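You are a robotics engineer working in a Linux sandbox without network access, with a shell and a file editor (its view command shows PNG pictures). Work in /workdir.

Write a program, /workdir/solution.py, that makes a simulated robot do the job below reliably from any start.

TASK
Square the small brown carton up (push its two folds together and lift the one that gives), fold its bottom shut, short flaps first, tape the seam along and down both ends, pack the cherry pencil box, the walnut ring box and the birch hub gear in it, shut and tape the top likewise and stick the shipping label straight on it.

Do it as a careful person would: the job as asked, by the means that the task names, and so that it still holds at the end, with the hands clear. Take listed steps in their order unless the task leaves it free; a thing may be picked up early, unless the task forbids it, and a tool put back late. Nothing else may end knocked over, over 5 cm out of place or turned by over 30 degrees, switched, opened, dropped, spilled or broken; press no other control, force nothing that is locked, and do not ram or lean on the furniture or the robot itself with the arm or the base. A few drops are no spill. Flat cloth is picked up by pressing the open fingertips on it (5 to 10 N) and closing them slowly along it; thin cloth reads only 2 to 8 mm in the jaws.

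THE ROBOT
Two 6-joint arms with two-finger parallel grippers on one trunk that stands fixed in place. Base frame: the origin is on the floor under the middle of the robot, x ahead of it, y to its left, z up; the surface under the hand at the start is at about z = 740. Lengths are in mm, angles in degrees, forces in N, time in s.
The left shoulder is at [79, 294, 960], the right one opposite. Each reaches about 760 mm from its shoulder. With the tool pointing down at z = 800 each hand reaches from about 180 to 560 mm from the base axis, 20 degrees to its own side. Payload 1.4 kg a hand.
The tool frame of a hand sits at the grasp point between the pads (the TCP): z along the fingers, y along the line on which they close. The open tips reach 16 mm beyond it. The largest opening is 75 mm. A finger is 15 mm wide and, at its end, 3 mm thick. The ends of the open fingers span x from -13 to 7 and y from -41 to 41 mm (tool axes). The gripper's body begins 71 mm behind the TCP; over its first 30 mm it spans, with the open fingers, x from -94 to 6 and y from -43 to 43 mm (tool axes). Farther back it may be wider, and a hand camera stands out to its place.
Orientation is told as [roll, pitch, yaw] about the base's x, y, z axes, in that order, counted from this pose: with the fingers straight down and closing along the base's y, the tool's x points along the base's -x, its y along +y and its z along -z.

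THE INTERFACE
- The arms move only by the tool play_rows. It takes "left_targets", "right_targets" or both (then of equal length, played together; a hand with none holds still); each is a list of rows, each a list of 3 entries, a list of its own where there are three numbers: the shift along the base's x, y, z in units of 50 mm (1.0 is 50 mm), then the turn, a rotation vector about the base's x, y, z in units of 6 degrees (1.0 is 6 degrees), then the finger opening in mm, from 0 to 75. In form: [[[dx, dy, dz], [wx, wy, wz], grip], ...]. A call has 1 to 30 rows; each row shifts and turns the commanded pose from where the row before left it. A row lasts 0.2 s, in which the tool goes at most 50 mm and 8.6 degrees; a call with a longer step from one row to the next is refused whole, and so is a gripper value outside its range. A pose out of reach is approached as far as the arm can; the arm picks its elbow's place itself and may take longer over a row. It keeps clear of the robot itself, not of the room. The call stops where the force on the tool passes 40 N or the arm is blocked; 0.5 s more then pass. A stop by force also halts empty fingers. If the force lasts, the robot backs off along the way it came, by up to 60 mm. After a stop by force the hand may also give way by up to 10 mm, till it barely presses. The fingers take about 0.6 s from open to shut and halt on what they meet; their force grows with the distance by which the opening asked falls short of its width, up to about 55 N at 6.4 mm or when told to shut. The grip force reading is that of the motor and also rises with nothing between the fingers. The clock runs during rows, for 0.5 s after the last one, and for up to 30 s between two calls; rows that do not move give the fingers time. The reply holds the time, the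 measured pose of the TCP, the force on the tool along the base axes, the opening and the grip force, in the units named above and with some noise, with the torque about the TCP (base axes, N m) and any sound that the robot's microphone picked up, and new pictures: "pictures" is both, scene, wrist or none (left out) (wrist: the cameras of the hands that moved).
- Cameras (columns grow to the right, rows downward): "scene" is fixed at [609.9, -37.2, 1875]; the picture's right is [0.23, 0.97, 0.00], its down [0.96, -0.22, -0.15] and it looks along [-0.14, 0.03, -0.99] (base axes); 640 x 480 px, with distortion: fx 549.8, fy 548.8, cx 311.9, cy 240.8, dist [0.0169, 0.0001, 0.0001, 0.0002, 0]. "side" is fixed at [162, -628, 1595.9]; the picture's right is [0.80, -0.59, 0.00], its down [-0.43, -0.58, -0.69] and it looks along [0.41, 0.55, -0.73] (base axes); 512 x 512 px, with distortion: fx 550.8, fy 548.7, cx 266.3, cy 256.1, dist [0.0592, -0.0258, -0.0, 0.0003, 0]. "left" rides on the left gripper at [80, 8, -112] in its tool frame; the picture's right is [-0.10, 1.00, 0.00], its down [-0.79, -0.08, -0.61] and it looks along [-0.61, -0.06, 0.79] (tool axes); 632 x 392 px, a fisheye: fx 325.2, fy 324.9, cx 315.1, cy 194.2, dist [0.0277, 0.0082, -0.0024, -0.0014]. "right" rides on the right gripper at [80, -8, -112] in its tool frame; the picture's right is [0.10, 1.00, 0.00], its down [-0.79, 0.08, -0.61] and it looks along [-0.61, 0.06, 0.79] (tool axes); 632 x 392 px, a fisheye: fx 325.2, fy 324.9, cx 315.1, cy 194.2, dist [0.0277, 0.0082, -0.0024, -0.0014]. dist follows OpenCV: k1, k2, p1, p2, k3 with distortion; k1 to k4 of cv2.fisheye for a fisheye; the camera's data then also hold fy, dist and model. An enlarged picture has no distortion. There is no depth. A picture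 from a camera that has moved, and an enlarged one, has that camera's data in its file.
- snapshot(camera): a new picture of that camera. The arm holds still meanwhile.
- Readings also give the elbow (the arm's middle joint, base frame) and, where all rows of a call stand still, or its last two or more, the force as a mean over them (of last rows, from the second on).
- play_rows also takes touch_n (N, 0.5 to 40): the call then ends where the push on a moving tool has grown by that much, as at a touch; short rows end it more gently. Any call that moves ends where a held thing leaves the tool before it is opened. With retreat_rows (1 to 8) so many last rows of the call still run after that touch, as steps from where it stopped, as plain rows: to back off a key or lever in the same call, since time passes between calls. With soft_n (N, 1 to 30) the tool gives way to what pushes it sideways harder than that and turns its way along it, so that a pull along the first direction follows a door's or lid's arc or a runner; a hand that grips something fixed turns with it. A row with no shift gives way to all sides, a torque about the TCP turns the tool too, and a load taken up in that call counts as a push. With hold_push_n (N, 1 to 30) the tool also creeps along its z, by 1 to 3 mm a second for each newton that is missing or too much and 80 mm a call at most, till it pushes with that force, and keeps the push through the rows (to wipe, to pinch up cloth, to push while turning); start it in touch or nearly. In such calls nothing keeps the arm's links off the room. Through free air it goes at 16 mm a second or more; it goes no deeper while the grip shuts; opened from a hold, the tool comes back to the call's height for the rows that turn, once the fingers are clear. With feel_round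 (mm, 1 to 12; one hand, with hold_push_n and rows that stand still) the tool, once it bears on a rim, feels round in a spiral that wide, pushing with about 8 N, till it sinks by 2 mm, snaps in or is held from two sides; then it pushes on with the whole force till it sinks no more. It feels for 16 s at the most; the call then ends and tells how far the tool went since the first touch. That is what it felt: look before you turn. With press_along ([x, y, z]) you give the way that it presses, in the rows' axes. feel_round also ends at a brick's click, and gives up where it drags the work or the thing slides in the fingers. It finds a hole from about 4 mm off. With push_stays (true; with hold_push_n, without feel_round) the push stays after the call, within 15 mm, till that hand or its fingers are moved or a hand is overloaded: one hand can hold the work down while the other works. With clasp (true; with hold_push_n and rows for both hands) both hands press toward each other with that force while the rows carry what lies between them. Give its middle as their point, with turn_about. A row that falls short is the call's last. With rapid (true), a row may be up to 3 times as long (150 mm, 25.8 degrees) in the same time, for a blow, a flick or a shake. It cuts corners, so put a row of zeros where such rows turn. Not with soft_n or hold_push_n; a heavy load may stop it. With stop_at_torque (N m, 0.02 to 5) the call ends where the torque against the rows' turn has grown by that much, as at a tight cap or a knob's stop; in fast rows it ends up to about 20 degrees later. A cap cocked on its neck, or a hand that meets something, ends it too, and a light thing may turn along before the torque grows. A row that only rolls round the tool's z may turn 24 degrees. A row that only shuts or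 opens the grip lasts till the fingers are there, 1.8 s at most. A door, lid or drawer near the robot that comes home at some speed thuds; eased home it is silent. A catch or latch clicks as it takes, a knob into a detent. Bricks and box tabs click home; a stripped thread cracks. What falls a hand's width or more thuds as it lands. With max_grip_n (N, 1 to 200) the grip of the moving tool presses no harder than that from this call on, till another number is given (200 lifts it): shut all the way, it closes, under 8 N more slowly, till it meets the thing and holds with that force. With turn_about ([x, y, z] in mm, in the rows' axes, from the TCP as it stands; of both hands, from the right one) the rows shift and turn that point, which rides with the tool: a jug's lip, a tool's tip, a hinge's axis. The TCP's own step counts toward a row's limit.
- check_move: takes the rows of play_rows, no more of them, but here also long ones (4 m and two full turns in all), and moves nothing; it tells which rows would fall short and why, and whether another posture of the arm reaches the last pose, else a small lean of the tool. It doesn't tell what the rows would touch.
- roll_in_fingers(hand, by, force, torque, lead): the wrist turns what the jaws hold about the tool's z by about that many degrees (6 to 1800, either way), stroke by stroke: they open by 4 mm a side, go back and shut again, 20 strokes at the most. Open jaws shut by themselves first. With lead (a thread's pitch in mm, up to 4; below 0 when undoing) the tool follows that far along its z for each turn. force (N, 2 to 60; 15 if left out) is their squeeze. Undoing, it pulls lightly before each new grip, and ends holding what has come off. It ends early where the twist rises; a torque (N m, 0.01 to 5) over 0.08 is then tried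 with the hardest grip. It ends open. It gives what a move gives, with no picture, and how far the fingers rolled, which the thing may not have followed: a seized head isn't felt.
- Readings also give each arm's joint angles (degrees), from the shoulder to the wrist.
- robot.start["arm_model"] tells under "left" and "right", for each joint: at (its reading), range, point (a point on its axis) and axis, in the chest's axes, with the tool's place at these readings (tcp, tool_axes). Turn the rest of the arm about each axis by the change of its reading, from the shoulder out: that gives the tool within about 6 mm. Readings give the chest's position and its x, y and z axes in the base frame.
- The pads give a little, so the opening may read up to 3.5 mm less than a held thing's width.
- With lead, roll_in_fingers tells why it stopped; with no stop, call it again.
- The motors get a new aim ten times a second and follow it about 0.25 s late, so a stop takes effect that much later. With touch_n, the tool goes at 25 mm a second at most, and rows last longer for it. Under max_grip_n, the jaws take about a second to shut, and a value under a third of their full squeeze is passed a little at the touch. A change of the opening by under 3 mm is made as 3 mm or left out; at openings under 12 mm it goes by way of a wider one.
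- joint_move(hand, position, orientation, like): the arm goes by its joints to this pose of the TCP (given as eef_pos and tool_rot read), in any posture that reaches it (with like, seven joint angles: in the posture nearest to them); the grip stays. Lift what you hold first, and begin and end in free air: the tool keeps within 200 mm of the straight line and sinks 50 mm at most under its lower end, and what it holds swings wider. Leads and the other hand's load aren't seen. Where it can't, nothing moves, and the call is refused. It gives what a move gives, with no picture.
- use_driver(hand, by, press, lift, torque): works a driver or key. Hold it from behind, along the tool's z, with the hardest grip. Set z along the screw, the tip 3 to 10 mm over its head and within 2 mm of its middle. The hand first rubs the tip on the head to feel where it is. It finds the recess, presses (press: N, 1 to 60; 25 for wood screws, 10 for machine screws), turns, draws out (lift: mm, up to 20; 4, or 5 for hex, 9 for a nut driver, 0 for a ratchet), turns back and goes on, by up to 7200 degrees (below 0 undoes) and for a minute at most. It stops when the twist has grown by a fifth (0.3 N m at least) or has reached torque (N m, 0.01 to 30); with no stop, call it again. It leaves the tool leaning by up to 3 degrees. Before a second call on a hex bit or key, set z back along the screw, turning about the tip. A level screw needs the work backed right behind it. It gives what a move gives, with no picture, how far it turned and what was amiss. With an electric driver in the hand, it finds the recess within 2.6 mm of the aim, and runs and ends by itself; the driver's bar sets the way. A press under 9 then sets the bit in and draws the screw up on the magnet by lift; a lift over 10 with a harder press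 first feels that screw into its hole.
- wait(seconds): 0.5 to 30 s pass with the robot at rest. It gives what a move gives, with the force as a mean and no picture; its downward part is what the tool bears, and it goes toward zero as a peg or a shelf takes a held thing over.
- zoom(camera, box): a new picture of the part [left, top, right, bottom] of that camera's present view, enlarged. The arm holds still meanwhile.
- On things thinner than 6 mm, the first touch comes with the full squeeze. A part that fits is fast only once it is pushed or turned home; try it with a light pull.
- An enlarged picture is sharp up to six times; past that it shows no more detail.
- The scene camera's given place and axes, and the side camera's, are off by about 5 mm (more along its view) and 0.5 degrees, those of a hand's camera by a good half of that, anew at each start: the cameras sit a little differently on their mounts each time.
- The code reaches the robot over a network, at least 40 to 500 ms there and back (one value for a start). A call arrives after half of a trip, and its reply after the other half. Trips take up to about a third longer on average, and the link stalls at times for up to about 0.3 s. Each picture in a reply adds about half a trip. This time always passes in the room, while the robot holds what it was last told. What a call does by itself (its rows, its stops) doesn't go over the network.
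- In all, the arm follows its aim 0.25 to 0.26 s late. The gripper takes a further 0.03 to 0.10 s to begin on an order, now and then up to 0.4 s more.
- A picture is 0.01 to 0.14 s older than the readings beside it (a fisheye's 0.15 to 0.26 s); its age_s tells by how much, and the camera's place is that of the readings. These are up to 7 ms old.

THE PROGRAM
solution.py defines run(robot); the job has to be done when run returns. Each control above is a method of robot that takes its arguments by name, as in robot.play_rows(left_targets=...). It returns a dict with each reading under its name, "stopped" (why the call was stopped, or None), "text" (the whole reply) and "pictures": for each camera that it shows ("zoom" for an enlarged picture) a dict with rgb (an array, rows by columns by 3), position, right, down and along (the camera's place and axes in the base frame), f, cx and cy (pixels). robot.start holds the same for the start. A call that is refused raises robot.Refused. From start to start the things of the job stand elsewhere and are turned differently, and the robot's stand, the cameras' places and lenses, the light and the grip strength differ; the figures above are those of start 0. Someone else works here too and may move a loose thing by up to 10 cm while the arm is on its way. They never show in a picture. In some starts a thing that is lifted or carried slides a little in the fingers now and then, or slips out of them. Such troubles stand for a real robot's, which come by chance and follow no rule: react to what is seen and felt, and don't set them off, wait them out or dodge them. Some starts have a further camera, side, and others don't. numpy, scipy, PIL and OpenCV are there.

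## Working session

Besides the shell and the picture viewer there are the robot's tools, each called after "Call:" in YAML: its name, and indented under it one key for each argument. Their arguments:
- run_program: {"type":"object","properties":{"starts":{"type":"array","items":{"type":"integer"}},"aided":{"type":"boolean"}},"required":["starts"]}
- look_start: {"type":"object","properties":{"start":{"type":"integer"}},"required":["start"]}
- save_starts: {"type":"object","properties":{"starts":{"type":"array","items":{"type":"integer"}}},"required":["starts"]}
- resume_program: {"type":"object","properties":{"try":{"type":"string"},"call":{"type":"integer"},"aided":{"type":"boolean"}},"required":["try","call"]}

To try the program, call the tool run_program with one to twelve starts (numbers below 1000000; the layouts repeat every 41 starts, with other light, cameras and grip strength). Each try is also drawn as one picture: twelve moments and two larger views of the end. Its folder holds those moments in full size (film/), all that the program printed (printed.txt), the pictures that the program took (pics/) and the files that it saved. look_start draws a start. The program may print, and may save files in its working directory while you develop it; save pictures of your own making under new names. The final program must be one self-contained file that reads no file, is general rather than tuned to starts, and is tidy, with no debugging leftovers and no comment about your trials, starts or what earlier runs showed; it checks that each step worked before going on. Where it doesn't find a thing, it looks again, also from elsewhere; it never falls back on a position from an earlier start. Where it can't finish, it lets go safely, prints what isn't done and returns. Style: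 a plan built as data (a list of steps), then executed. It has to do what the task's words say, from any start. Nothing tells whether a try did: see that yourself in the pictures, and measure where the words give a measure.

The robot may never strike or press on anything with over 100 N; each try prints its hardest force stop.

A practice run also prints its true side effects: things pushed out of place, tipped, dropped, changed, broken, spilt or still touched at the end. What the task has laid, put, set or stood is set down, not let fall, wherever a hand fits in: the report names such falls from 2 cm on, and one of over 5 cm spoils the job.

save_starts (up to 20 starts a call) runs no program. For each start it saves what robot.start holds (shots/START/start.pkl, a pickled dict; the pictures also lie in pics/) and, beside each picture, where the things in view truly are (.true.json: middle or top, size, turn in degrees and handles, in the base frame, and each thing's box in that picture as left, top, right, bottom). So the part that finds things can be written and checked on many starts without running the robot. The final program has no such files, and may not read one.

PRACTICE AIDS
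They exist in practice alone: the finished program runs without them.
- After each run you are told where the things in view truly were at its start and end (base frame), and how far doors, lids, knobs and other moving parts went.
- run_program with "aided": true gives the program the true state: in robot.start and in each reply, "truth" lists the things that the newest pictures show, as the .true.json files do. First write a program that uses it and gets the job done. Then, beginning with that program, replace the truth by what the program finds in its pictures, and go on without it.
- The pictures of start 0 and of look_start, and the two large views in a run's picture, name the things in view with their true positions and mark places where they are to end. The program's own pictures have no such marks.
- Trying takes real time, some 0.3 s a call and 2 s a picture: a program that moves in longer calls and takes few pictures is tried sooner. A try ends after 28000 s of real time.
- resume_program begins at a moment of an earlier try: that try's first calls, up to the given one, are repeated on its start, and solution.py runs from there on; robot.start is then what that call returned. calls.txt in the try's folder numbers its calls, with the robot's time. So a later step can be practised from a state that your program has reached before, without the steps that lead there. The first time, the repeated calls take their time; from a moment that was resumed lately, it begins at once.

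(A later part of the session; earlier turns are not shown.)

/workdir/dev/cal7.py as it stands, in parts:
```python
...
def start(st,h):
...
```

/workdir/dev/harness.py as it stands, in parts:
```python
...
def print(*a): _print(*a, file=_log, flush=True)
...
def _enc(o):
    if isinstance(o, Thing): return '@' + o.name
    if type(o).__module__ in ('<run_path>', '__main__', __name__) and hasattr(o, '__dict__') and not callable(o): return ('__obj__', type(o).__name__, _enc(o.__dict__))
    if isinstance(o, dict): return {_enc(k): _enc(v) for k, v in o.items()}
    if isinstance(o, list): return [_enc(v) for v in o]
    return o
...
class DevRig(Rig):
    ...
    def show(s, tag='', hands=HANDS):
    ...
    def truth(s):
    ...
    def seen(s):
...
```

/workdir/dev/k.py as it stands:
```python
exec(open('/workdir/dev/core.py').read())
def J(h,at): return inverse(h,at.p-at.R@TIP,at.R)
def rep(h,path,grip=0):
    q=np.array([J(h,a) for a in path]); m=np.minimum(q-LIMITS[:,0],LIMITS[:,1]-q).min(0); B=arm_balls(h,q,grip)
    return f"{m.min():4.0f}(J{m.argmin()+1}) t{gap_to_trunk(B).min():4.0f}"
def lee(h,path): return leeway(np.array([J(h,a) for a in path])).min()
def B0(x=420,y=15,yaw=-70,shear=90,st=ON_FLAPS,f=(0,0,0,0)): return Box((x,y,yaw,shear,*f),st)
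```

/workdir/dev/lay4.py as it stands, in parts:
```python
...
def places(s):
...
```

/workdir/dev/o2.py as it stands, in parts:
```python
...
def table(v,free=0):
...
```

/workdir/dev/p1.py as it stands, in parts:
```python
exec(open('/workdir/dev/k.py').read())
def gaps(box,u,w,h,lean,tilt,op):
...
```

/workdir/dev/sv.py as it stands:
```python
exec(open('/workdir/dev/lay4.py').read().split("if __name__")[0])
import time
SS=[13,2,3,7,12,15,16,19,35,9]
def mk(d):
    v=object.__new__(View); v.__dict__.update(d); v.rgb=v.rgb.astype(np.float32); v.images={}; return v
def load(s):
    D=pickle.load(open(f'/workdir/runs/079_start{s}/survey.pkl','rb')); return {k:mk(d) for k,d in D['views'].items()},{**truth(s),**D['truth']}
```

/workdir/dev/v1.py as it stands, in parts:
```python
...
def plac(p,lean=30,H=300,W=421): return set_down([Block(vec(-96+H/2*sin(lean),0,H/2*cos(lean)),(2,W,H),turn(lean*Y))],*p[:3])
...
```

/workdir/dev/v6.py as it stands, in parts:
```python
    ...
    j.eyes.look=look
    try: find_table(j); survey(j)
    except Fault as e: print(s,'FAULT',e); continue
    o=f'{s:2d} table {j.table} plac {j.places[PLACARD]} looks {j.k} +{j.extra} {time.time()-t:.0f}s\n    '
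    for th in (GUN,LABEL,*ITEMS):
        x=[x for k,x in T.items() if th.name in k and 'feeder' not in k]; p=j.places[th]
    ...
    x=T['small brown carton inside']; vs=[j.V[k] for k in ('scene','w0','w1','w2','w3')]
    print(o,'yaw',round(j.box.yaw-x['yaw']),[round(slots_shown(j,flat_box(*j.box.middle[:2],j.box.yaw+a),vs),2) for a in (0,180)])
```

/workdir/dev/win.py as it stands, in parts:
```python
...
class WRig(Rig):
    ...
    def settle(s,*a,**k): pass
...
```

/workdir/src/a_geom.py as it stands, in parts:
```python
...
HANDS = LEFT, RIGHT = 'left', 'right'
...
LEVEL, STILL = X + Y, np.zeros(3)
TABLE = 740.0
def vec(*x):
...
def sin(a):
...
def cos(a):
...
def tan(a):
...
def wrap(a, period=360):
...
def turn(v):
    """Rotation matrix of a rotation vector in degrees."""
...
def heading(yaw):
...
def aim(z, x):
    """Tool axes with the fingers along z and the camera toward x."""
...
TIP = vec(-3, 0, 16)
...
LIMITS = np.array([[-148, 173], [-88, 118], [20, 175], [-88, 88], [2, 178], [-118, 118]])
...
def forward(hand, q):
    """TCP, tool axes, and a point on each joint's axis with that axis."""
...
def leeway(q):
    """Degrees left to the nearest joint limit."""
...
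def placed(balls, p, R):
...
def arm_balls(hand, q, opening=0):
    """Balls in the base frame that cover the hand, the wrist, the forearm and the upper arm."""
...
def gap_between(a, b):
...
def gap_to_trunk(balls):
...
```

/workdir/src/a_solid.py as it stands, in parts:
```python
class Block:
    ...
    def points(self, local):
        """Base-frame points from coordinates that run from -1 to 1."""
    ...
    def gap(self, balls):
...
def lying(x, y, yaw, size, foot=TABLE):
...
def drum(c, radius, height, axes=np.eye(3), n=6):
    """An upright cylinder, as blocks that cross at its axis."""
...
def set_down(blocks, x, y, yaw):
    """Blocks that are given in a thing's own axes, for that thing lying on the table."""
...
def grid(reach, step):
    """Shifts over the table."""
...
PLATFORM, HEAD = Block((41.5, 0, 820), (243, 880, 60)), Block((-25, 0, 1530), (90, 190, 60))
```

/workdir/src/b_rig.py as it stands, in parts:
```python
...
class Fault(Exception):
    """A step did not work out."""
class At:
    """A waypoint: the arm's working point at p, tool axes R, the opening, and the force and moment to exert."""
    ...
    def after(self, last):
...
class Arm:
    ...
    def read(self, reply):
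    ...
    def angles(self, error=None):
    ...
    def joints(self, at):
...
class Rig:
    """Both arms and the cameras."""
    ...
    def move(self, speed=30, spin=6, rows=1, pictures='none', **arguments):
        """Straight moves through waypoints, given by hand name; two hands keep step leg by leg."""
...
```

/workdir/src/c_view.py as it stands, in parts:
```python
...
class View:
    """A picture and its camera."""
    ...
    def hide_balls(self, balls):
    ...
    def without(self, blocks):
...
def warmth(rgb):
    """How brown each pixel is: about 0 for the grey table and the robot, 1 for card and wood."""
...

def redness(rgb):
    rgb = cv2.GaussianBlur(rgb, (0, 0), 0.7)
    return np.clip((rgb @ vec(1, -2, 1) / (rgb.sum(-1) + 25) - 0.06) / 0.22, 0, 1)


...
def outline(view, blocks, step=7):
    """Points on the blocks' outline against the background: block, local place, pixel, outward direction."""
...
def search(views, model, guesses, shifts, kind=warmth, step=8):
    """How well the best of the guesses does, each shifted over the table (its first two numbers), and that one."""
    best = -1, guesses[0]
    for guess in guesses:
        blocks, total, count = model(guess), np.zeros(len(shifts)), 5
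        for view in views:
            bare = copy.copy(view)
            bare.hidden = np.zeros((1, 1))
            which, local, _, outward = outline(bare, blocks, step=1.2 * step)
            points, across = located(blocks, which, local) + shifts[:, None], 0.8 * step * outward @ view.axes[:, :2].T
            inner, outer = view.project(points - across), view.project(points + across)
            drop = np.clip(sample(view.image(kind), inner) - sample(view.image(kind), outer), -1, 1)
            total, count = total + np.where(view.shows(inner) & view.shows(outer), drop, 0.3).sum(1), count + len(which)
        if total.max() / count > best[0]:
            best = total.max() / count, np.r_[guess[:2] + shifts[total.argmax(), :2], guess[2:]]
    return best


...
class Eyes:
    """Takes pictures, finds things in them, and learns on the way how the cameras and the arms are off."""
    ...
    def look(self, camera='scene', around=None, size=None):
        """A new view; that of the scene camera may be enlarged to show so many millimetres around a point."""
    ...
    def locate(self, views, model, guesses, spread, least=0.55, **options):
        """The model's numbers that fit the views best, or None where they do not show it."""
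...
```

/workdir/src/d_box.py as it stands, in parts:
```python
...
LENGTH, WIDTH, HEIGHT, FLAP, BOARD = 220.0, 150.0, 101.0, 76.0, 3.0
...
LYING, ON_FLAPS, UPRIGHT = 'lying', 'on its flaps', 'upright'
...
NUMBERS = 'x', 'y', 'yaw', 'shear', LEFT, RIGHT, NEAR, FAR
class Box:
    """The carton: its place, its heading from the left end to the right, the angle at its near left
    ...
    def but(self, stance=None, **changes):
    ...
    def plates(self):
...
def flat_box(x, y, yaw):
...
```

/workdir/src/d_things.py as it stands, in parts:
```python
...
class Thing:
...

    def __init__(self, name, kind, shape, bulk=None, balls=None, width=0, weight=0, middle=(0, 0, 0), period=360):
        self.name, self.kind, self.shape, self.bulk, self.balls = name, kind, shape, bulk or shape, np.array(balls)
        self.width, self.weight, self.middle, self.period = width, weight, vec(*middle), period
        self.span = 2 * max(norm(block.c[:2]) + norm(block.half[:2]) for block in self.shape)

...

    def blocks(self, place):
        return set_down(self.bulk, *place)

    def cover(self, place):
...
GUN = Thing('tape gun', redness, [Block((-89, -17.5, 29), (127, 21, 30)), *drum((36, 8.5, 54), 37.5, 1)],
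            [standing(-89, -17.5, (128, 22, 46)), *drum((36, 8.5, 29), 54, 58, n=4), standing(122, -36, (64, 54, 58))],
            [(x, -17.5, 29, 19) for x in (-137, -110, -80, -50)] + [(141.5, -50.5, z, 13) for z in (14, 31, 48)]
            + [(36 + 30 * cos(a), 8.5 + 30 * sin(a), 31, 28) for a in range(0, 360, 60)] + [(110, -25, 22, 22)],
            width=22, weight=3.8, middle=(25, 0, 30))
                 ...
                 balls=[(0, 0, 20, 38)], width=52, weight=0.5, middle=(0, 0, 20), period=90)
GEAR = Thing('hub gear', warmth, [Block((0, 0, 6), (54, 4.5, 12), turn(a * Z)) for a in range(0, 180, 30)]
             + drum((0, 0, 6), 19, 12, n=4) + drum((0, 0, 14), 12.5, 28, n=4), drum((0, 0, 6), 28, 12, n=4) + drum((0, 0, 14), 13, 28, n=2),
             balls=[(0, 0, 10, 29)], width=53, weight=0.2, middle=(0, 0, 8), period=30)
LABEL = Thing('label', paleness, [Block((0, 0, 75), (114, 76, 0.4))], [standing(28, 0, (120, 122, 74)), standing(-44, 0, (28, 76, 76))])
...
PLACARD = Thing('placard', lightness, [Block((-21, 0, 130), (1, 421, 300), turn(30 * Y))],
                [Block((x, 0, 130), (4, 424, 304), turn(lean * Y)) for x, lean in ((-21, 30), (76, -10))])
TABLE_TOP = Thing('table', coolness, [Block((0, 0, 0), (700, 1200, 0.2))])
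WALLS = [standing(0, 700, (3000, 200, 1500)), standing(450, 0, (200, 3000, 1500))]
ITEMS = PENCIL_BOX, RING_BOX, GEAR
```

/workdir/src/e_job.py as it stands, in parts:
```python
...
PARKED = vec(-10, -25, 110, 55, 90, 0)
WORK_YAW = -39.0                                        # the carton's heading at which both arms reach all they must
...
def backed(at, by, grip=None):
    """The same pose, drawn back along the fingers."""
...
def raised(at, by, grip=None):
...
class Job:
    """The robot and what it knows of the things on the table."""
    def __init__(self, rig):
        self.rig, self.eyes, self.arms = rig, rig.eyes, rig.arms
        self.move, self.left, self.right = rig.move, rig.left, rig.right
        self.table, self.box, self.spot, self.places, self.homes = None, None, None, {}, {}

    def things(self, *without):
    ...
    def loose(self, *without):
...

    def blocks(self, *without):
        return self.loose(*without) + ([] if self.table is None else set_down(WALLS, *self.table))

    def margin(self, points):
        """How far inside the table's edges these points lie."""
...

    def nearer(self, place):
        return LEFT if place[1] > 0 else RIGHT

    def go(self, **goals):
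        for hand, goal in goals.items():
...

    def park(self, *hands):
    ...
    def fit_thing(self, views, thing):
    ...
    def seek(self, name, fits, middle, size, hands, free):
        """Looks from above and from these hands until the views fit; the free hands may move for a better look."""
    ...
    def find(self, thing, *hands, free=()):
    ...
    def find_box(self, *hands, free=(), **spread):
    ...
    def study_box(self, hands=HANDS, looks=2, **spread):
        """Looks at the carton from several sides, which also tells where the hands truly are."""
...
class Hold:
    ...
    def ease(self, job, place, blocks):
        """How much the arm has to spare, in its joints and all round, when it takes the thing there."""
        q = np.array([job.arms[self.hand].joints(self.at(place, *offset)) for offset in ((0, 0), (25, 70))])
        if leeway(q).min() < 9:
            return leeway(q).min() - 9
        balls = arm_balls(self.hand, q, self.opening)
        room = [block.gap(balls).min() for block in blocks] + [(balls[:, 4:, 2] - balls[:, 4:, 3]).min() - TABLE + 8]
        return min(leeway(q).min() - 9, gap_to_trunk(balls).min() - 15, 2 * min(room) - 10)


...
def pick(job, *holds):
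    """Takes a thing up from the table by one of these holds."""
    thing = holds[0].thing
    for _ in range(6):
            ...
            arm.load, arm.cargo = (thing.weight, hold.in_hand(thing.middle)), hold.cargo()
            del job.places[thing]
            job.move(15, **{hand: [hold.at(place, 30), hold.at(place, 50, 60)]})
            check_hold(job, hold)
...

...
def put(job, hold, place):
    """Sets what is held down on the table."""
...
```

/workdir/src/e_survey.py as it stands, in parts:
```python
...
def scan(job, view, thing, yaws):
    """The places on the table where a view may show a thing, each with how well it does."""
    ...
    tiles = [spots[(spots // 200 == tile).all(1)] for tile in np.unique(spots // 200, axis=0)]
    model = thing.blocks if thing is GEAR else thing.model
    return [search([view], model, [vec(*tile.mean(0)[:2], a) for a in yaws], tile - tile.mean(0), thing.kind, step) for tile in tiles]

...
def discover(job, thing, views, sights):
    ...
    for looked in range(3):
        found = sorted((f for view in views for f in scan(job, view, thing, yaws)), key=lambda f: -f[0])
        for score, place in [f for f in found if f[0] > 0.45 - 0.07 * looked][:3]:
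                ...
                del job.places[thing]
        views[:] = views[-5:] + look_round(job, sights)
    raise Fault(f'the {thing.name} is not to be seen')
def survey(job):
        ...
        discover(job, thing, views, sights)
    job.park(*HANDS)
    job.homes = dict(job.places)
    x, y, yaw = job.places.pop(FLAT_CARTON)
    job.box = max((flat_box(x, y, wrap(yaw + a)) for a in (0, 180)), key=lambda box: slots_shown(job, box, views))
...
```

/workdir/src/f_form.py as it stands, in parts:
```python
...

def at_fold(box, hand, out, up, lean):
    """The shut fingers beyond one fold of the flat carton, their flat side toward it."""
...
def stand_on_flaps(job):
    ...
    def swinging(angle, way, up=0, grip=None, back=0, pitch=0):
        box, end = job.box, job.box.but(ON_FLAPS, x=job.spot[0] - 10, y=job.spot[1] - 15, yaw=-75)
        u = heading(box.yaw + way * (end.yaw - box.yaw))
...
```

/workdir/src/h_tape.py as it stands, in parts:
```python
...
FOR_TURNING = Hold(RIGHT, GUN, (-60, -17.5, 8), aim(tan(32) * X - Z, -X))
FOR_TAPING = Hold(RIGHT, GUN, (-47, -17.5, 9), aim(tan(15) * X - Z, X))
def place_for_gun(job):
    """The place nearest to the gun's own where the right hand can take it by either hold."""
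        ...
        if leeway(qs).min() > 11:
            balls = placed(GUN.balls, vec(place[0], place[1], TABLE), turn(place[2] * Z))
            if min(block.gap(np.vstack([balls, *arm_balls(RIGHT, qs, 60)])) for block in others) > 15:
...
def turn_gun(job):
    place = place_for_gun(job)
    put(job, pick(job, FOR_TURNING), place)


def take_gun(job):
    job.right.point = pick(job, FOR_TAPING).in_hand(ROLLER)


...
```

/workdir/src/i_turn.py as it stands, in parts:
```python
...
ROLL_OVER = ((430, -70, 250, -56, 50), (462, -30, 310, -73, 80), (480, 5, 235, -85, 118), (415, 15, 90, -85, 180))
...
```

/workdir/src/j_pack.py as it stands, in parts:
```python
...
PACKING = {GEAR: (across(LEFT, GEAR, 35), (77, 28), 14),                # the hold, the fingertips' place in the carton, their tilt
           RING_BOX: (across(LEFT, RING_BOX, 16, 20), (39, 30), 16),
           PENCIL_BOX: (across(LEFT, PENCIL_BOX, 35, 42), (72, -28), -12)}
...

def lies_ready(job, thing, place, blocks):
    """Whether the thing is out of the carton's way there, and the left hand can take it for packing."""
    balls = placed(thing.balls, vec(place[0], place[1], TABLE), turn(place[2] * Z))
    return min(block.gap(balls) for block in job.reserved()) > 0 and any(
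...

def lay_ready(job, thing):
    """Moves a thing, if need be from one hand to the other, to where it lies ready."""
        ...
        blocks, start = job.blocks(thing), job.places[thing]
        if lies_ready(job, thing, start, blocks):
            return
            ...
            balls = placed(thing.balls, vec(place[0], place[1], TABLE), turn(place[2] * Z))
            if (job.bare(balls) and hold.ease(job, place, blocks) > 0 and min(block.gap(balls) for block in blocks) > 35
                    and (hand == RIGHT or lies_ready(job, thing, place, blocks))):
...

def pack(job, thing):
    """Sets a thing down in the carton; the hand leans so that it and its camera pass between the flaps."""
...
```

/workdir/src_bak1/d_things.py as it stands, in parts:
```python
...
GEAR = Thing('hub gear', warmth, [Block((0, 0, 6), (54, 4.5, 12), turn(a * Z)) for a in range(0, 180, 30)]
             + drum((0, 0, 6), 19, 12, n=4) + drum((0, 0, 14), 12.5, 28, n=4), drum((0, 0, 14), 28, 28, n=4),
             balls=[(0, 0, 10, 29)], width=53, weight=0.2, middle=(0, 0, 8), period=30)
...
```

View /workdir/dev/t.png

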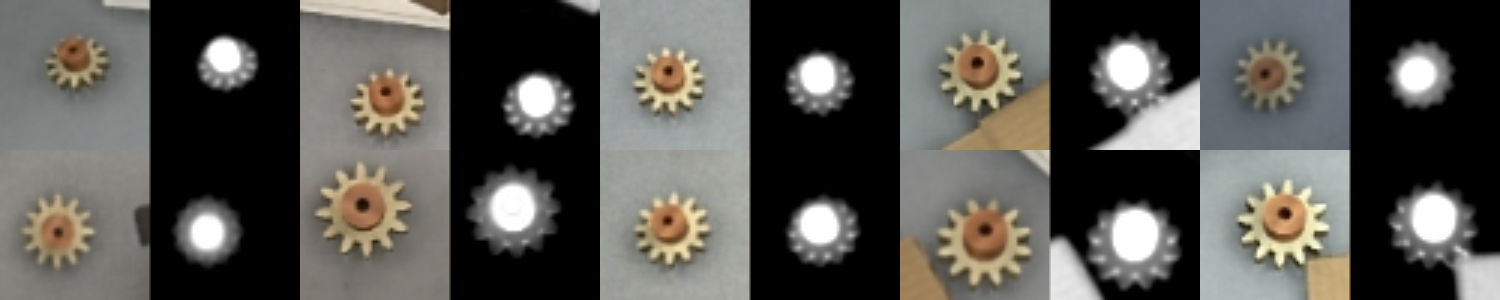

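```bash
cd /workdir; python3 - <<'EOF'
def sub(f,a,b,n=1):
    s=open(f).read(); assert s.count(a)>=1,(f,a); open(f,'w').write(s.replace(a,b) if n==0 else s.replace(a,b,n))
sub('src/c_view.py','def redness','''def faint_warmth(rgb):
    return np.minimum(2.2 * warmth(rgb), 1)


def redness''')
sub('src/c_view.py','outline(bare, blocks, step=1.2 * step)','outline(bare, blocks, step=np.interp(step, (5, 8), (4.5, 12)))')
sub('src/d_things.py',"'hub gear', warmth","'hub gear', faint_warmth")
sub('src/d_things.py',"drum((0, 0, 6), 28, 12, n=4) + drum((0, 0, 14), 13, 28, n=2)","drum((0, 0, 14), 28, 28, n=4)")
sub('src/e_survey.py',"    model = thing.blocks if thing is GEAR else thing.model\n","")
sub('src/e_survey.py',"search([view], model,","search([view], thing.rough,")
sub('src/d_things.py',"    def blocks(self",'''    def rough(self, place):
        return set_down(self.sketch, *place)

    def blocks(self''')
sub('src/d_things.py',"period=360):","period=360, sketch=None):")
sub('src/d_things.py',"        self.span =","        self.sketch = sketch or shape\n        self.span =")
sub('src/d_things.py',"period=30)","period=30, sketch=drum((0, 0, 8), 24, 16, n=3))")
EOF
sed -i "s/for th in (GUN,LABEL,\*ITEMS):/for th in (GUN,LABEL,*ITEMS):/; s/round(slots_shown(j,flat_box(\*j.box.middle\[:2\],j.box.yaw+a),vs),2)/round(float(slots_shown(j,flat_box(*j.box.middle[:2],j.box.yaw+a),vs)),2)/" dev/v6.py
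cat >> dev/sv.py <<'EOF'
EOF
sed -i "s/    try: find_table(j); survey(j)/    SC=[]; _scan=globals().setdefault('_scan',scan)\n    def scan(job,view,th,y): r=_scan(job,view,th,y); SC.extend((th.name[:4],round(f[0],2)) for f in r); return r\n    try: find_table(j); survey(j); print({n:[float(x) for x in sorted([b for a,b in SC if a==n])[::-1][:5]] for n in ('ring','hub ')})/" dev/v6.py; python3 dev/v6.py 2 12 15 16 35 9 7
```

```text
{'ring': [0.69, 0.55, 0.36, 0.27, 0.25], 'hub ': [0.65, 0.63, 0.62, 0.49, 0.32]}
 2 table [535.5  -9.   -0.2] plac [729.  122.8   1.9] looks 4 +1 28s
     tape [-4 -8  0] labe [-9 -6  0] penc [-7 -6  0] ring [-6 -6 -1] hub  [-7 -7  0] yaw 0 [0.51, 0.01]
{'ring': [0.54, 0.53, 0.44, 0.27, 0.26], 'hub ': [0.7, 0.59, 0.59, 0.51, 0.33]}
12 table [ 491.4 -109.1   -0.1] plac [681.2 -29.9   6. ] looks 4 +0 24s
     tape [-2 -4  1] labe [-3 -3 -1] penc [ 0 -3  0] ring [-1 -2  0] hub  [-1 -4 -1] yaw 0 [0.61, 0.02]
{'ring': [0.58, 0.54, 0.51, 0.41, 0.39], 'hub ': [0.72, 0.58, 0.34, 0.31, 0.23]}
15 table [597.8  -1.8   0.1] plac [776.5 -41.9  -6.1] looks 4 +0 23s
     tape [4 3 2] labe [2 2 0] penc [1 2 0] ring [2 2 1] hub  [2 3 1] yaw 0 [0.48, 0.0]
{'ring': [0.59, 0.55, 0.49, 0.44, 0.25], 'hub ': [0.62, 0.53, 0.25, 0.22, 0.21]}
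16 table [ 489.3 -107.4   -0. ] plac [697.7  -2.   -2. ] looks 4 +0 23s
     tape [0 0 1] labe [-1 -2  0] penc [ 1 -2  0] ring [-1 -3  0] hub  [ 1 -2  0] yaw 0 [0.68, 0.01]
{'ring': [0.68, 0.65, 0.42, 0.36, 0.32], 'hub ': [0.62, 0.58, 0.44, 0.44, 0.43]}
35 table [ 643.1 -107.3    0.3] plac [853.7 -83.2   1.5] looks 4 +0 26s
     tape [ -2  17 -24] labe [-1  1  1] penc [-4 -5  1] ring [-5 -4 -2] hub  [-4  0  1] yaw 1 [0.59, 0.01]
{'ring': [0.58, 0.31, 0.27, 0.26, 0.25], 'hub ': [0.54, 0.53, 0.41, 0.27, 0.26]}
 9 table [ 487.7 -102.3   -0.4] plac [705.6 -99.8  -3.3] looks 4 +1 28s
     tape [-4 -3  0] labe [-5 -1  0] penc [0 3 0] ring [-2 -3  0] hub  [-4 -2  0] yaw 0 [0.65, 0.02]
{'ring': [0.7, 0.33, 0.32, 0.3, 0.3], 'hub ': [0.54, 0.54, 0.42, 0.4, 0.27]}
 7 table [543.  -51.3  -0.2] plac [ 751.7 -143.9   -5.4] looks 4 +0 24s
     tape [-6  1  1] labe [-5  0 -1] penc [-3  3  0] ring [-1  3 -1] hub  [-2  0  0] yaw 0 [0.46, 0.01]
```

```bash
cd /workdir; python3 - <<'EOF'
def sub(f,a,b,n=1):
    s=open(f).read(); assert s.count(a)>=1,(f,a); open(f,'w').write(s.replace(a,b) if n==0 else s.replace(a,b,n))
f='src/e_survey.py'
s=open(f).read(); a=s.index("        found = sorted((f for"); b=s.index("        views[:] =")
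s=s[:a]+'''        found = sorted(((*f, view) for view in views for f in scan(job, view, thing, yaws)), key=lambda f: -f[0])
        for score, job.places[thing], view in [f for f in found if f[0] > 0.45 - 0.06 * looked][:3]:
            if job.fit_thing([view, job.eyes.look(around=thing.model(job.places[thing])[0].c, size=thing.span + 240)], thing):
                return
            del job.places[thing]
'''+s[b:]
s=s.replace("    job.park(*HANDS)\n    job.homes = dict(job.places)\n","")
open(f,'w').write(s)
sub('src/e_job.py','''    def nearer(self, place):
        return LEFT if place[1] > 0 else RIGHT

''','')
sub('src/e_job.py',"self.places, self.homes = None, None, None, {}, {}","self.places, self.taken = None, None, None, {}, {}")
sub('src/e_job.py',"            del job.places[thing]\n","            job.taken.setdefault(thing, []).append(job.places.pop(thing))\n")
sub('src/e_job.py','''        q = np.array([job.arms[self.hand].joints(self.at(place, *offset)) for offset in ((0, 0), (25, 70))])
        if leeway(q).min() < 9:
            return leeway(q).min() - 9
        balls = arm_balls(self.hand, q, self.opening)
        room = [block.gap(balls).min() for block in blocks] + [(balls[:, 4:, 2] - balls[:, 4:, 3]).min() - TABLE + 8]
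        return min(leeway(q).min() - 9, gap_to_trunk(balls).min() - 15, 2 * min(room) - 10)
''','''        return job.ease(self.hand, [self.at(place, *offset) for offset in ((0, 0), (25, 70))], self.opening, blocks)
''')
sub('src/e_job.py','''    def go(self''','''    def ease(self, hand, poses, opening, blocks):
        """How much the arm has to spare in these poses, in its joints and all round; below 0 they will not do."""
        q = np.array([self.arms[hand].joints(at) for at in poses])
        if leeway(q).min() < 9:
            return leeway(q).min() - 9
        balls = arm_balls(hand, q, opening)
        room = [block.gap(balls).min() for block in blocks] + [(balls[:, 4:, 2] - balls[:, 4:, 3]).min() - TABLE + 8]
        return min(leeway(q).min() - 9, gap_to_trunk(balls).min() - 15, 2 * min(room) - 10)

    def go(self''')
sub('src/e_job.py','''        """How much the arm has to spare, in its joints and all round, when it takes the thing there."""\n''','')
f='src/h_tape.py'
sub(f,"placed(GUN.balls, vec(place[0], place[1], TABLE), turn(place[2] * Z))","GUN.cover(place)")
sub(f,'''def take_gun(job):''','''def return_gun(job):
    put(job, pick(job, FOR_TURNING), job.taken[GUN][0])
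    job.park(RIGHT)


def take_gun(job):''')
sub(f,'''    place = place_for_gun(job)
    put(job, pick(job, FOR_TURNING), place)
''','''    place = place_for_gun(job)
    put(job, pick(job, FOR_TURNING), place)
    job.park(RIGHT)
''')
sub(f,'''def take_gun(job):
''','''def take_gun(job):
    job.park(RIGHT)
''')
open(f,'a').write('''

def lay_gun_down(job):
    job.move(rows=3, left=At(push=STILL))
    job.move(left=backed(job.left.goal, 70))
    job.box = job.box.but(**dict.fromkeys(NUMBERS[4:], 90))
    job.park(LEFT)
    put(job, FOR_TAPING, job.taken[GUN][-1])
    job.park(RIGHT)
    job.find_box(free=HANDS, shear=2)
''')
f='src/j_pack.py'
s=open(f).read(); a=s.index("def lies_ready"); b=s.index("def lay_ready")
s=s[:a]+'''def in_the_way(job):
    """Where the carton and the hands at it will sweep over the table, as long as it is still to be formed."""
    if job.box.stance == UPRIGHT:
        return []
    flat, (x, y, _, yaw, _) = job.box, ROLL_OVER[-1]
    return [lying(*flat.middle[:2], flat.yaw, (490, 110, 60)), lying(*job.spot, WORK_YAW, (300, 230, 60)),
            lying(*FORMING[:2], FORMING[2] + 10, (430, 250, 60)), lying(x, y, yaw, (330, 220, 60))]


def lies_ready(job, thing, place):
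    """Whether the thing is out of the carton's way there, and the left hand can take it for packing."""
    x, y, _, yaw, _ = ROLL_OVER[-1]
    box = job.box if job.box.stance == UPRIGHT else Box((x, y + 15, yaw, 90, 0, 0, 0, 0), UPRIGHT)
    blocks = job.things(thing) + job.walls() + box.plates()
    return all(block.gap(thing.cover(place)) > 0 for block in in_the_way(job)) and any(
        PACKING[thing][0].ease(job, place + (0, 0, a), blocks) > 3 for a in range(0, 360, thing.period))


'''+s[b:]
s=s.replace("lies_ready(job, thing, start, blocks)","lies_ready(job, thing, start)").replace("lies_ready(job, thing, place, blocks)","lies_ready(job, thing, place)")
s=s.replace("placed(thing.balls, vec(place[0], place[1], TABLE), turn(place[2] * Z))","thing.cover(place)").replace("job.bare(balls)","job.margin(balls[:, :3]).min() > 55")
s=s.replace("def pack(",'''def make_room(job):
    for thing in sorted(ITEMS, key=lambda item: -job.places[item][1]):
        lay_ready(job, thing)
    job.park(*HANDS)


def pack(''')
open(f,'w').write(s)
sub('src/e_job.py','''    def blocks(self, *without):
        return self.loose(*without) + ([] if self.table is None else set_down(WALLS, *self.table))
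''','''    def walls(self):
        return [] if self.table is None else set_down(WALLS, *self.table)

    def blocks(self, *without):
        return self.loose(*without) + self.walls()
''')
f='src/f_form.py'
sub(f,"def at_fold","FORMING = 410, 0, -75                                   # where the tube is stood to be squared\n\n\ndef at_fold")
sub(f,"job.box.but(ON_FLAPS, x=job.spot[0] - 10, y=job.spot[1] - 15, yaw=-75)","job.box.but(ON_FLAPS, **dict(zip(NUMBERS, FORMING)))",0)
EOF
cat > src/k_label.py <<'EOF'

# ----------------------------------------------------------------------------- the label

def on_label(middle, yaw, along, up, pitch, swing, side):
    """The fingers on a label's end. It lies along the heading yaw, and slopes down from them by the pitch."""
    ahead, across = cos(pitch) * heading(yaw) - sin(pitch) * Z, heading(yaw + 90)
    return At(middle + along * heading(yaw) + up * Z,
              aim(cos(swing) * ahead + sin(swing) * across, side * (cos(swing) * across - sin(swing) * ahead)), None, STILL)


def peeling(place, pitch, *hold):
    """The way to the label's free end on the feeder, and from there up with it."""
    def at(along, up, steeper):
        return on_label(LABEL.model(place)[0].c, place[2], along, up, pitch + steeper, *hold)

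    return [backed(at(-44, 25, 7), 60, 34), backed(at(-44, 0, 0), 35), at(-44, 0, 0), at(-34, 30, 7), at(-18, 65, 17), at(-18, 130, 17)]


def laying(box, across, turned, pitch, *hold):
    """The way down with the hanging label: its far end lands first and stays, the rest follows. Then the way out."""
    def at(along, up):
        return on_label(box.at(0, across, BOARD / 2), box.yaw + turned, along, up, pitch, *hold)

    lands, ends = 100 * sin(pitch + 13), 25 * sin(pitch) - 4
    heights = 150, lands + 15, lands - 5, (lands + ends) / 2, ends + 10, ends
    return [at(57 - np.sqrt(100 ** 2 - min(up, lands) ** 2), up) for up in heights] + [at(-75, ends + 4), at(-90, 70)]


def ways_with_label(job):
    """The easiest way to hold the label that serves both to take it and to lay it."""
    def best(path, blocks, options):
        return max((min(job.ease(RIGHT, path(*option), 30, blocks), 8) - 0.1 * option[-3], option) for option in options)

    ways = []
    for hold in itertools.product(range(-40, 41, 10), (-1, 1)):
        taking = best(lambda *o: peeling(job.places[LABEL], *o), job.blocks(LABEL), [(pitch, *hold) for pitch in (28, 35, 42)])
        setting = best(lambda *o: laying(job.box, *o), job.things() + job.walls(),
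                       [(*where, pitch, *hold) for where in itertools.product((-35, 35), (0, 180)) for pitch in (23, 30, 37, 44)])
        ways.append((min(taking[0], setting[0]) - abs(hold[0]) / 30, taking[1], setting[1]))
    if max(ways)[0] < -12:
        raise Fault('the label is out of reach')
    return max(ways)[1:]


def take_label(job, taking):
    job.go(right=peeling(job.places[LABEL], *taking)[0])
    for k, speed in ((1, 15), (2, 6)):
        job.move(speed, right=peeling(job.find(LABEL, RIGHT), *taking)[k])
        job.rig.settle(RIGHT)
    path = peeling(job.places[LABEL], *taking)
    job.move(rows=5, right=At(grip=0))
    job.move(6, right=path[3:5])
    job.move(15, right=path[5])
    job.rig.show('label', [RIGHT]); job.rig.seen()
    if job.right.width < 0.15:
        raise Fault('the fingers missed the label')


def stick_label(job):
    job.find_box(free=HANDS, shear=2)
    taking, setting = ways_with_label(job)
    take_label(job, taking)
    pitch, swing, side = taking
    job.right.cargo = np.array([(*(TIP + out * vec(-side * sin(swing), 0, cos(swing))), 42) for out in (25, 65)])
    job.go(right=laying(job.box, *setting)[0])
    path = laying(job.find_box(RIGHT, shear=2), *setting)
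    job.move(10, right=path[1])
    job.rig.settle(RIGHT)
    job.move(5, right=path[2:6])
    job.right.cargo = None
    job.move(rows=4, right=raised(path[5], 3, 10))
    job.move(5, right=path[6])
    job.move(10, right=path[7])
    job.park(RIGHT)
    job.label = vec(*job.box.at(0, setting[0])[:2], job.box.yaw)


def press_label(job):
    """Finds the label on the carton and presses it on all along with two fingertips."""
    def model(place):
        return [lying(*place, (114, 76, 0.4), job.box.at(0, 0, BOARD / 2)[2])]

    def fits(views):
        guesses = [search([view], model, [job.label + a * Z for a in range(-30, 31, 6)], grid(50, 5), paleness, 5)[1] for view in views]
        found = job.eyes.locate(views, model, guesses, (8, 8, 5), kind=paleness)
        job.label = job.label if found is None else found
        return found is not None

    def dab(along, up, force=0):
        u = heading(job.label[2])
        return At(model(job.label)[0].c + along * u + up * Z, aim(-tan(18) * u - Z, u), 36, -force * Z)

    job.seek('label', fits, model(job.label)[0].c, 330, (), [RIGHT])
    job.go(right=dab(-38, 60))
    for along in (-38, 0, 38):
        job.move(15, right=dab(along, 20))
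        job.move(5, right=dab(along, 2))
        job.move(rows=4, right=dab(along, 0, 8)); job.rig.show('dab', [RIGHT]); job.rig.seen()
        job.move(rows=3, right=dab(along, 20))
    job.move(right=dab(38, 70))
    job.park(RIGHT)
    job.seek('label', fits, model(job.label)[0].c, 330, (), [RIGHT])
    askew = wrap(job.label[2] - job.find_box(free=HANDS, shear=2).yaw, 180)
    print(f'The label is {abs(askew):.1f} degrees off straight.')
EOF
cat > src/m_plan.py <<'EOF'

# ----------------------------------------------------------------------------- the plan

def choose_spot(job):
    job.spot = vec(432, -55)


def study(job):
    job.study_box()


def shutting(end):
    return [(f"fold the {end}'s short flaps in", fold_short_flaps),
            (f"fold the {end}'s near long flap over them", fold_long_flaps),
            (f"fold the {end}'s far long flap and hold both", hold_long_flaps),
            ('take the tape gun', take_gun),
            (f"tape up the right end and along the {end}'s seam", tape_right_end),
            ('tape down the left end and cut the tape', tape_left_end),
            ('lay the tape gun down', lay_gun_down)]


PLAN = [('find the table', find_table),
        ('find the things on it', survey),
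        ('choose the place of work', choose_spot),
        ('study the flat carton', study),
        ('move the goods out of the way', make_room),
        ('open the flat carton', open_flat),
        ('stand it bottom up', stand_on_flaps),
        ('square it up', square_up),
        ('crease the right short flap', crease_short_flap, RIGHT),
        ('crease the left short flap', crease_short_flap, LEFT),
        ('turn the tape gun for the taping', turn_gun),
        *shutting('bottom'),
        ('turn the carton over', turn_over),
        *((f'pack the {thing.name}', pack, thing) for thing in PACKING),
        ('bring the carton back to the place of work', shift_box),
        *shutting('top'),
        ('put the tape gun back', return_gun),
        ('stick the label on', stick_label),
        ('press the label down', press_label)]
EOF
cat > dev/lay5.py <<'EOF'
# approximate layouts of all starts for dry runs
exec(open('/workdir/dev/sv.py').read())
P=pickle.load(open('/workdir/dev/plac.pkl','rb')); P[13]=vec(551,-445,-41); L={}
class FR: Refused=RuntimeError
for s in range(40):
    S=FR.start=pickle.load(open(f'/workdir/shots/{s}/start.pkl','rb')); j=Job(Rig(FR)); vs=[]
    for c in ('scene','side'):
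        if c in S['pictures']:
            v=View(S['pictures'][c]).without([PLATFORM,HEAD]); vs.append(v)
            for h in HANDS: a=j.arms[h]; v.hide_balls(arm_balls(h,a.angles(),75)+(0,0,0,4))
    j.eyes.updated=lambda v:v; j.places={PLACARD:P[s]}; y0=-46 if s==13 else 0
    j.table=search([v.without(j.things()) for v in vs],TABLE_TOP.model,[vec(*(P[s]-212*heading(y0))[:2],y0)],grid(160,8)[abs(grid(160,8)[:,0])<=(160 if s==13 else 24)],coolness,13)[1]
    j.places.update(places(s)); T=truth(s); x=T['small brown carton inside']; c=vec(*x['centre'])+45*heading(x['yaw']+90)+75*heading(x['yaw']); j.box=flat_box(c[0],c[1],x['yaw'])
    f=max((f for v in vs for f in scan(j,v,GUN,y0+np.arange(-30,31,4))),key=lambda f:f[0],default=(0,0))
    g=f[1] if f[0]>.42 else vec(j.table[0]-130,j.table[1]-450,5)
    L[s]=dict(table=j.table,box=j.box.numbers,**{t.name:p for t,p in j.places.items()},**{GUN.name:g}); print(s,j.table.round(),g.round(),round(f[0],2),j.box.numbers[:3].round(),end=' |' if s%2==0 else '\n')
pickle.dump(L,open('/workdir/dev/lay.pkl','wb'))
EOF
python3 dev/lay5.py
```

```text
Traceback (most recent call last):
  File "/workdir/dev/lay5.py", line 13, in <module>
    j.places.update(places(s)); T=truth(s); x=T['small brown carton inside']; c=vec(*x['centre'])+45*heading(x['yaw']+90)+75*heading(x['yaw']); j.box=flat_box(c[0],c[1],x['yaw'])
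                                                                                     ~^^^^^^^^^^
KeyError: 'centre'
```

```bash
cd /workdir; sed -i "s/c=vec(\*x\['centre'\])+45/c=vec(*x['top'])+45/" dev/lay5.py; python3 dev/lay5.py
```

```text
0 [544. -43.   0.] [ 404. -473.   -6.] 0.59 [490. -22. -83.] |1 [500.  -4.   0.] [ 340. -444.   14.] 0.8 [308.   1. -96.]
2 [532. -18.   0.] [ 462. -438.   -2.] 0.67 [ 336.   74. -110.] |3 [490. -41.   0.] [ 370. -521.   10.] 0.65 [ 385. -110. -108.]
4 [ 598. -109.    0.] [ 438. -549.    2.] 0.71 [ 411. -154.  -70.] |5 [ 558. -127.    0.] [ 418. -547.    6.] 0.6 [ 414. -116.  -82.]
6 [642. -88.   0.] [ 512. -518.   14.] 0.7 [ 529. -137.  -47.] |7 [549. -57.   0.] [ 399. -487.   -2.] 0.48 [433.  44.  25.]
8 [646.  50.   0.] [ 496. -420.    2.] 0.74 [484.  24. -81.] |9 [510. -89.   0.] [ 350. -509.   -2.] 0.66 [ 344. -224. -107.]
10 [651. -47.   0.] [ 531. -517.   18.] 0.66 [457.  20. -72.] |11 [ 584. -125.    0.] [ 424. -565.   14.] 0.63 [ 433. -144. -113.]
12 [504. -99.   0.] [ 344. -449.   -2.] 0.76 [ 318. -128.  -78.] |13 [ 308. -404.  -46.] [-122. -614.  -28.] 0.74 [ 301. -249.  -73.]
14 [ 596. -151.    0.] [ 426. -591.   10.] 0.55 [436. -97. -92.] |15 [605.   5.   0.] [ 515. -455.   14.] 0.68 [418. -34. -79.]
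16 [502. -98.   0.] [ 372. -548.    5.] 0.41 [ 413. -149.  -97.] |17 [ 498. -102.    0.] [ 418. -562.   -2.] 0.63 [ 291. -130.  -67.]
18 [648.  52.   0.] [ 518. -398.    5.] 0.26 [504.  63. -55.] |19 [492. -97.   0.] [ 342. -527.   18.] 0.69 [ 372. -217. -121.]
20 [509. -48.   0.] [ 339. -488.   10.] 0.62 [345. -73. -90.] |21 [547. -60.   0.] [ 417. -450.  -14.] 0.65 [ 374. -104.  -65.]
22 [595. -11.   0.] [ 435. -451.   14.] 0.62 [445. -23. -90.] |23 [479.  18.   0.] [ 429. -462.   14.] 0.76 [ 320. -113. -119.]
24 [547.   3.   0.] [ 387. -447.   14.] 0.65 [ 362.   -5. -104.] |25 [409.  53.   0.] [ 329. -327.    6.] 0.7 [327.  21. -79.]
26 [591. -68.   0.] [ 491. -528.   18.] 0.56 [469. -87.  -6.] |27 [ 645. -104.    0.] [ 505. -544.    2.] 0.52 [422. -65. -79.]
28 [ 482. -155.    0.] [ 342. -515.    2.] 0.5 [ 329. -220.  -62.] |29 [492. -57.   0.] [ 392. -477.   22.] 0.71 [359. -34. -77.]
30 [631. -46.   0.] [ 541. -516.    6.] 0.69 [410. -63. -92.] |31 [554.  -1.   0.] [ 384. -451.    6.] 0.57 [363. -40. -76.]
32 [479. -54.   0.] [ 399. -474.   14.] 0.84 [360. -14. -84.] |33 [ 467. -108.    0.] [ 337. -508.   10.] 0.78 [341. -36. -60.]
34 [552.  46.   0.] [ 382. -404.   10.] 0.59 [463. -28. -78.] |35 [ 645. -106.    0.] [ 575. -546.   10.] 0.7 [ 503. -148. -107.]
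36 [542. -93.   0.] [ 492. -553.   10.] 0.69 [ 442. -170.  -81.] |37 [647. -56.   0.] [ 507. -526.    2.] 0.8 [458. -95. -80.]
38 [ 524. -148.    0.] [ 454. -628.   14.] 0.76 [ 325. -249.  -80.] |39 [642. -94.   0.] [ 532. -584.   10.] 0.72 [ 449. -177.  -99.]
```

```bash
cd /workdir; cat > dev/all.py <<'EOF'
# kinematic dry run of the whole plan on all layouts
exec(open('/workdir/dev/k.py').read())
import traceback,time
LAY=pickle.load(open('/workdir/dev/lay.pkl','rb')); P_=print
class FR: Refused=RuntimeError
def forearm_gap(a,b): return np.minimum(gap_between(a[...,:33,:],b[...,33:,:]),gap_between(a[...,30:,:],b))
def edge_balls(blocks): return np.vstack([np.c_[b.points(np.array(list(itertools.product((-1,-.5,0,.5,1),(0,),(-1,0,1))))),np.full(15,1.5)] for b in blocks])
class WRig(Rig):
    def __init__(s): Rig.__init__(s,FR); s.log={}; s.n=0; s.tag=''; s.eyes.touched=lambda *a:0; s.eyes.look=lambda *a,**k:None; s.rows=0
    def rest(s): pass
    def settle(s,*a,**k): pass
    show=seen=dlook=keep=lambda *a,**k: None
    def note(s,k,v): r=s.log.setdefault(s.tag,{}); r[k]=min(r.get(k,999),int(v))
    def play(s,paths,pictures='none',**kw):
        B={}; j=s.job; free=traceback.extract_stack()[-2].name=='glide'; s.rows+=len(next(iter(paths.values())))+3
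        for h in HANDS:
            a=s.arms[h]; path=paths.get(h,[a.goal]); q=np.array([a.joints(at) for at in path]); B[h]=b=arm_balls(h,q,path[-1].grip)
            if h in paths:
                m=np.minimum(q-LIMITS[:,0],LIMITS[:,1]-q).min(0)
                if m.min()<3: s.note(f'{h[0]}J{m.argmin()+1}',m.min())
                if m.min()<-3: raise Fault('reach')
                if (g:=gap_to_trunk(b).min())<12: s.note(h[0]+'trunk',g)
                if a.cargo is not None: b=np.concatenate([b,placed(a.cargo,*forward(h,q)[:2])],-2)
                fr=[f.name for f in traceback.extract_stack()]
                for t,p in [*j.places.items(),(None,None)]:
                    if t is not None and t is getattr(j,'last',None) and {'pick','take_label','put'}&set(fr): continue
                    if (g:=min(x.gap(b).min() for x in (t.blocks(p) if t else j.walls())))<10: s.note(h[0]+':'+(t.name[:4] if t else 'wall'),g)
                a.q,a.grip,a.push=q[-1],path[-1].grip,path[-1].push; a.give=0*a.give; a.reading=forward(h,a.q)[:2]; a.width=max(a.grip,2.6)
        if not free and (g:=forearm_gap(B[LEFT],B[RIGHT]).min())<45: s.note('fore',g)
        if j.box.shear>5:
            for t,p in j.places.items():
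                if (g:=min(x.gap(edge_balls(j.box.plates())) for x in t.blocks(p)))<10: s.note('C:'+t.name[:4],g)
        return {'stopped':None,'text':''}
class WJob(Job):
    def fit_box(s,*a,**k): return True
    def fit_thing(s,v,t): s.last=t; return True
    def seek(s,name,fits,*a):
        if name!='label' or not hasattr(s,'label'): fits([])
    see=where=lambda *a: None
holds_it=lambda *a:True
_put=put
def put(job,hold,place): _put(job,hold,place); job.moves.append(f"{hold.thing.name[:4]}{hold.hand[0].upper()}{np.round(place).astype(int).tolist()}".replace(' ',''))
def dry(s,steps=None):
    global print
    FR.start=pickle.load(open(f'/workdir/shots/{s}/start.pkl','rb')); j=WJob(WRig()); j.rig.job=j; L=LAY[s]; j.table=L['table']; j.box=Box(L['box'],LYING); j.moves=[]
    j.places={t:L[t.name] for t in (PLACARD,GUN,LABEL,*ITEMS)}; print=lambda *a:None; err=''; t=time.time()
    try:
        j.park(*HANDS); j.rig.log={}
        for what,f,*a in PLAN[2:steps]:
            j.rig.tag=f.__name__; f(j,*a)
    except Fault as e: err=f'FAULT {j.rig.tag}: {e}'
    finally: print=P_
    return f"{s:2d} {j.spot.astype(int).tolist()} {' '.join(m for m in j.moves if m[:4]!='tape')} | "+' | '.join(k+' '+' '.join(f'{a}={b}' for a,b in v.items()) for k,v in j.rig.log.items())+' '+err
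if __name__=='__main__':
    import multiprocessing as mp
    with mp.get_context('fork').Pool(2) as p:
        for r in p.imap(dry,list(map(int,sys.argv[1:])) or range(40)): print(r,flush=True)
EOF
time OMP_NUM_THREADS=1 python3 dev/all.py 22 0 1 2
```

```text
22 [432, -55] ringL[400,280,0] | fold_short_flaps fore=-7 | press_label rJ6=0 rJ4=0 
 0 [432, -55] ringL[280,360,0] | open_flat rJ3=-7 FAULT open_flat: reach
 1 [432, -55] ringL[400,320,0] hubL[500,320,0] | stand_on_flaps ltrunk=-46 | crease_short_flap C:plac=8 | turn_gun C:plac=8 | fold_short_flaps C:plac=8 fore=-7 | fold_long_flaps C:plac=8 | hold_long_flaps C:plac=8 | take_gun C:plac=8 | tape_right_end C:plac=8 | tape_left_end C:plac=8 | lay_gun_down C:plac=8 | turn_over C:plac=8 | press_label rJ4=-3 FAULT press_label: reach
 2 [432, -55]  | open_flat rtrunk=8 | stand_on_flaps lJ3=-3 FAULT stand_on_flaps: reach
real	0m8.962s
user	0m15.261s
sys	0m0.243s
```

```bash
cd /workdir; sed -i "s/if not free and (g:=forearm_gap(B\[LEFT\],B\[RIGHT\]).min())<45/if not free and s.tag!='fold_short_flaps' and (g:=forearm_gap(B[LEFT],B[RIGHT]).min())<40/" dev/all.py; cat > dev/o5.py <<'EOF'
exec(open('/workdir/dev/all.py').read().split("if __name__")[0])
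# feasibility map of open_flat and stand_on_flaps over the flat carton's place
def ok(x,y,yaw):
    global print
    FR.start=START; j=WJob(WRig()); j.rig.job=j; j.box=flat_box(x,y,yaw); j.places={}; print=lambda *a:None
    def travel(hand,to,blocks=(),spin=8): a=j.arms[hand]; j.rig.play({hand:[to.after(a.goal) if isinstance(to,At) else a.at(to)]})
    j.rig.travel=travel; r=''
    for f,c in ((open_flat,'o'),(stand_on_flaps,'s')):
        j.rig.tag=c; j.rig.log={}
        try: f(j); v=j.rig.log.get(c,{}); v.pop('fore',0); r+='.' if not v else c if min(b-(3 if 'trunk' in a else 0) for a,b in v.items())>=0 else c.upper()
        except Fault: r+=c.upper(); j.box=flat_box(x,y,yaw); j.box=j.box.but(shear=26,x=x-8*cos(yaw),y=y-8*sin(yaw))
    print=P_; return r
START=pickle.load(open('/workdir/shots/22/start.pkl','rb')); Eyes.vantage=lambda *a,**k:(PARKED,Z)
for yaw in (-120,-105,-90,-75,-60,-45):
    print('yaw',yaw,'  y=75..-250')
    for x in range(540,289,-30): print(x,' '.join(ok(x,y,yaw) for y in range(75,-251,-25)))
EOF
time python3 dev/o5.py > /tmp/o5.txt; pr -3 -t -w 150 /tmp/o5.txt
```

```text
yaw -120   y=75..-250Traceback (most recent call last):
  File "/workdir/dev/o5.py", line 16, in <module>
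    for x in range(540,289,-30): print(x,' '.join(ok(x,y,yaw) for y in range(75,-251,-25)))
                                         ~~~~~~~~^^^^^^^^^^^^^^^^^^^^^^^^^^^^^^^^^^^^^^^^^
  File "/workdir/dev/o5.py", line 16, in <genexpr>
    for x in range(540,289,-30): print(x,' '.join(ok(x,y,yaw) for y in range(75,-251,-25)))
                                                  ~~^^^^^^^^^
  File "/workdir/dev/o5.py", line 10, in ok
    try: f(j); v=j.rig.log.get(c,{}); v.pop('fore',0); r+='.' if not v else c if min(b-(3 if 'trunk' in a else 0) for a,b in v.items())>=0 else c.upper()
         ~^^^
  File "/workdir/src/f_form.py", line 57, in stand_on_flaps
    job.park(RIGHT)
    ~~~~~~~~^^^^^^^
  File "/workdir/src/e_job.py", line 61, in park
    self.go(**{hand: PARKED for hand in hands if norm(self.arms[hand].q - PARKED) > 10})
    ~~~~~~~^^^^^^^^^^^^^^^^^^^^^^^^^^^^^^^^^^^^^^^^^^^^^^^^^^^^^^^^^^^^^^^^^^^^^^^^^^^^^
  File "/workdir/src/e_job.py", line 58, in go
    self.rig.travel(hand, goal, self.blocks())
    ~~~~~~~~~~~~~~~^^^^^^^^^^^^^^^^^^^^^^^^^^^
  File "/workdir/dev/o5.py", line 6, in travel
    def travel(hand,to,blocks=(),spin=8): a=j.arms[hand]; j.rig.play({hand:[to.after(a.goal) if isinstance(to,At) else a.at(to)]})
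                                                          ~~~~~~~~~~^^^^^^^^^^^^^^^^^^^^^^^^^^^^^^^^^^^^^^^^^^^^^^^^^^^^^^^^^^^^^^
  File "<string>", line 27, in play
ValueError: min() iterable argument is empty

real	0m0.543s
user	0m0.652s
sys	0m0.071s
```

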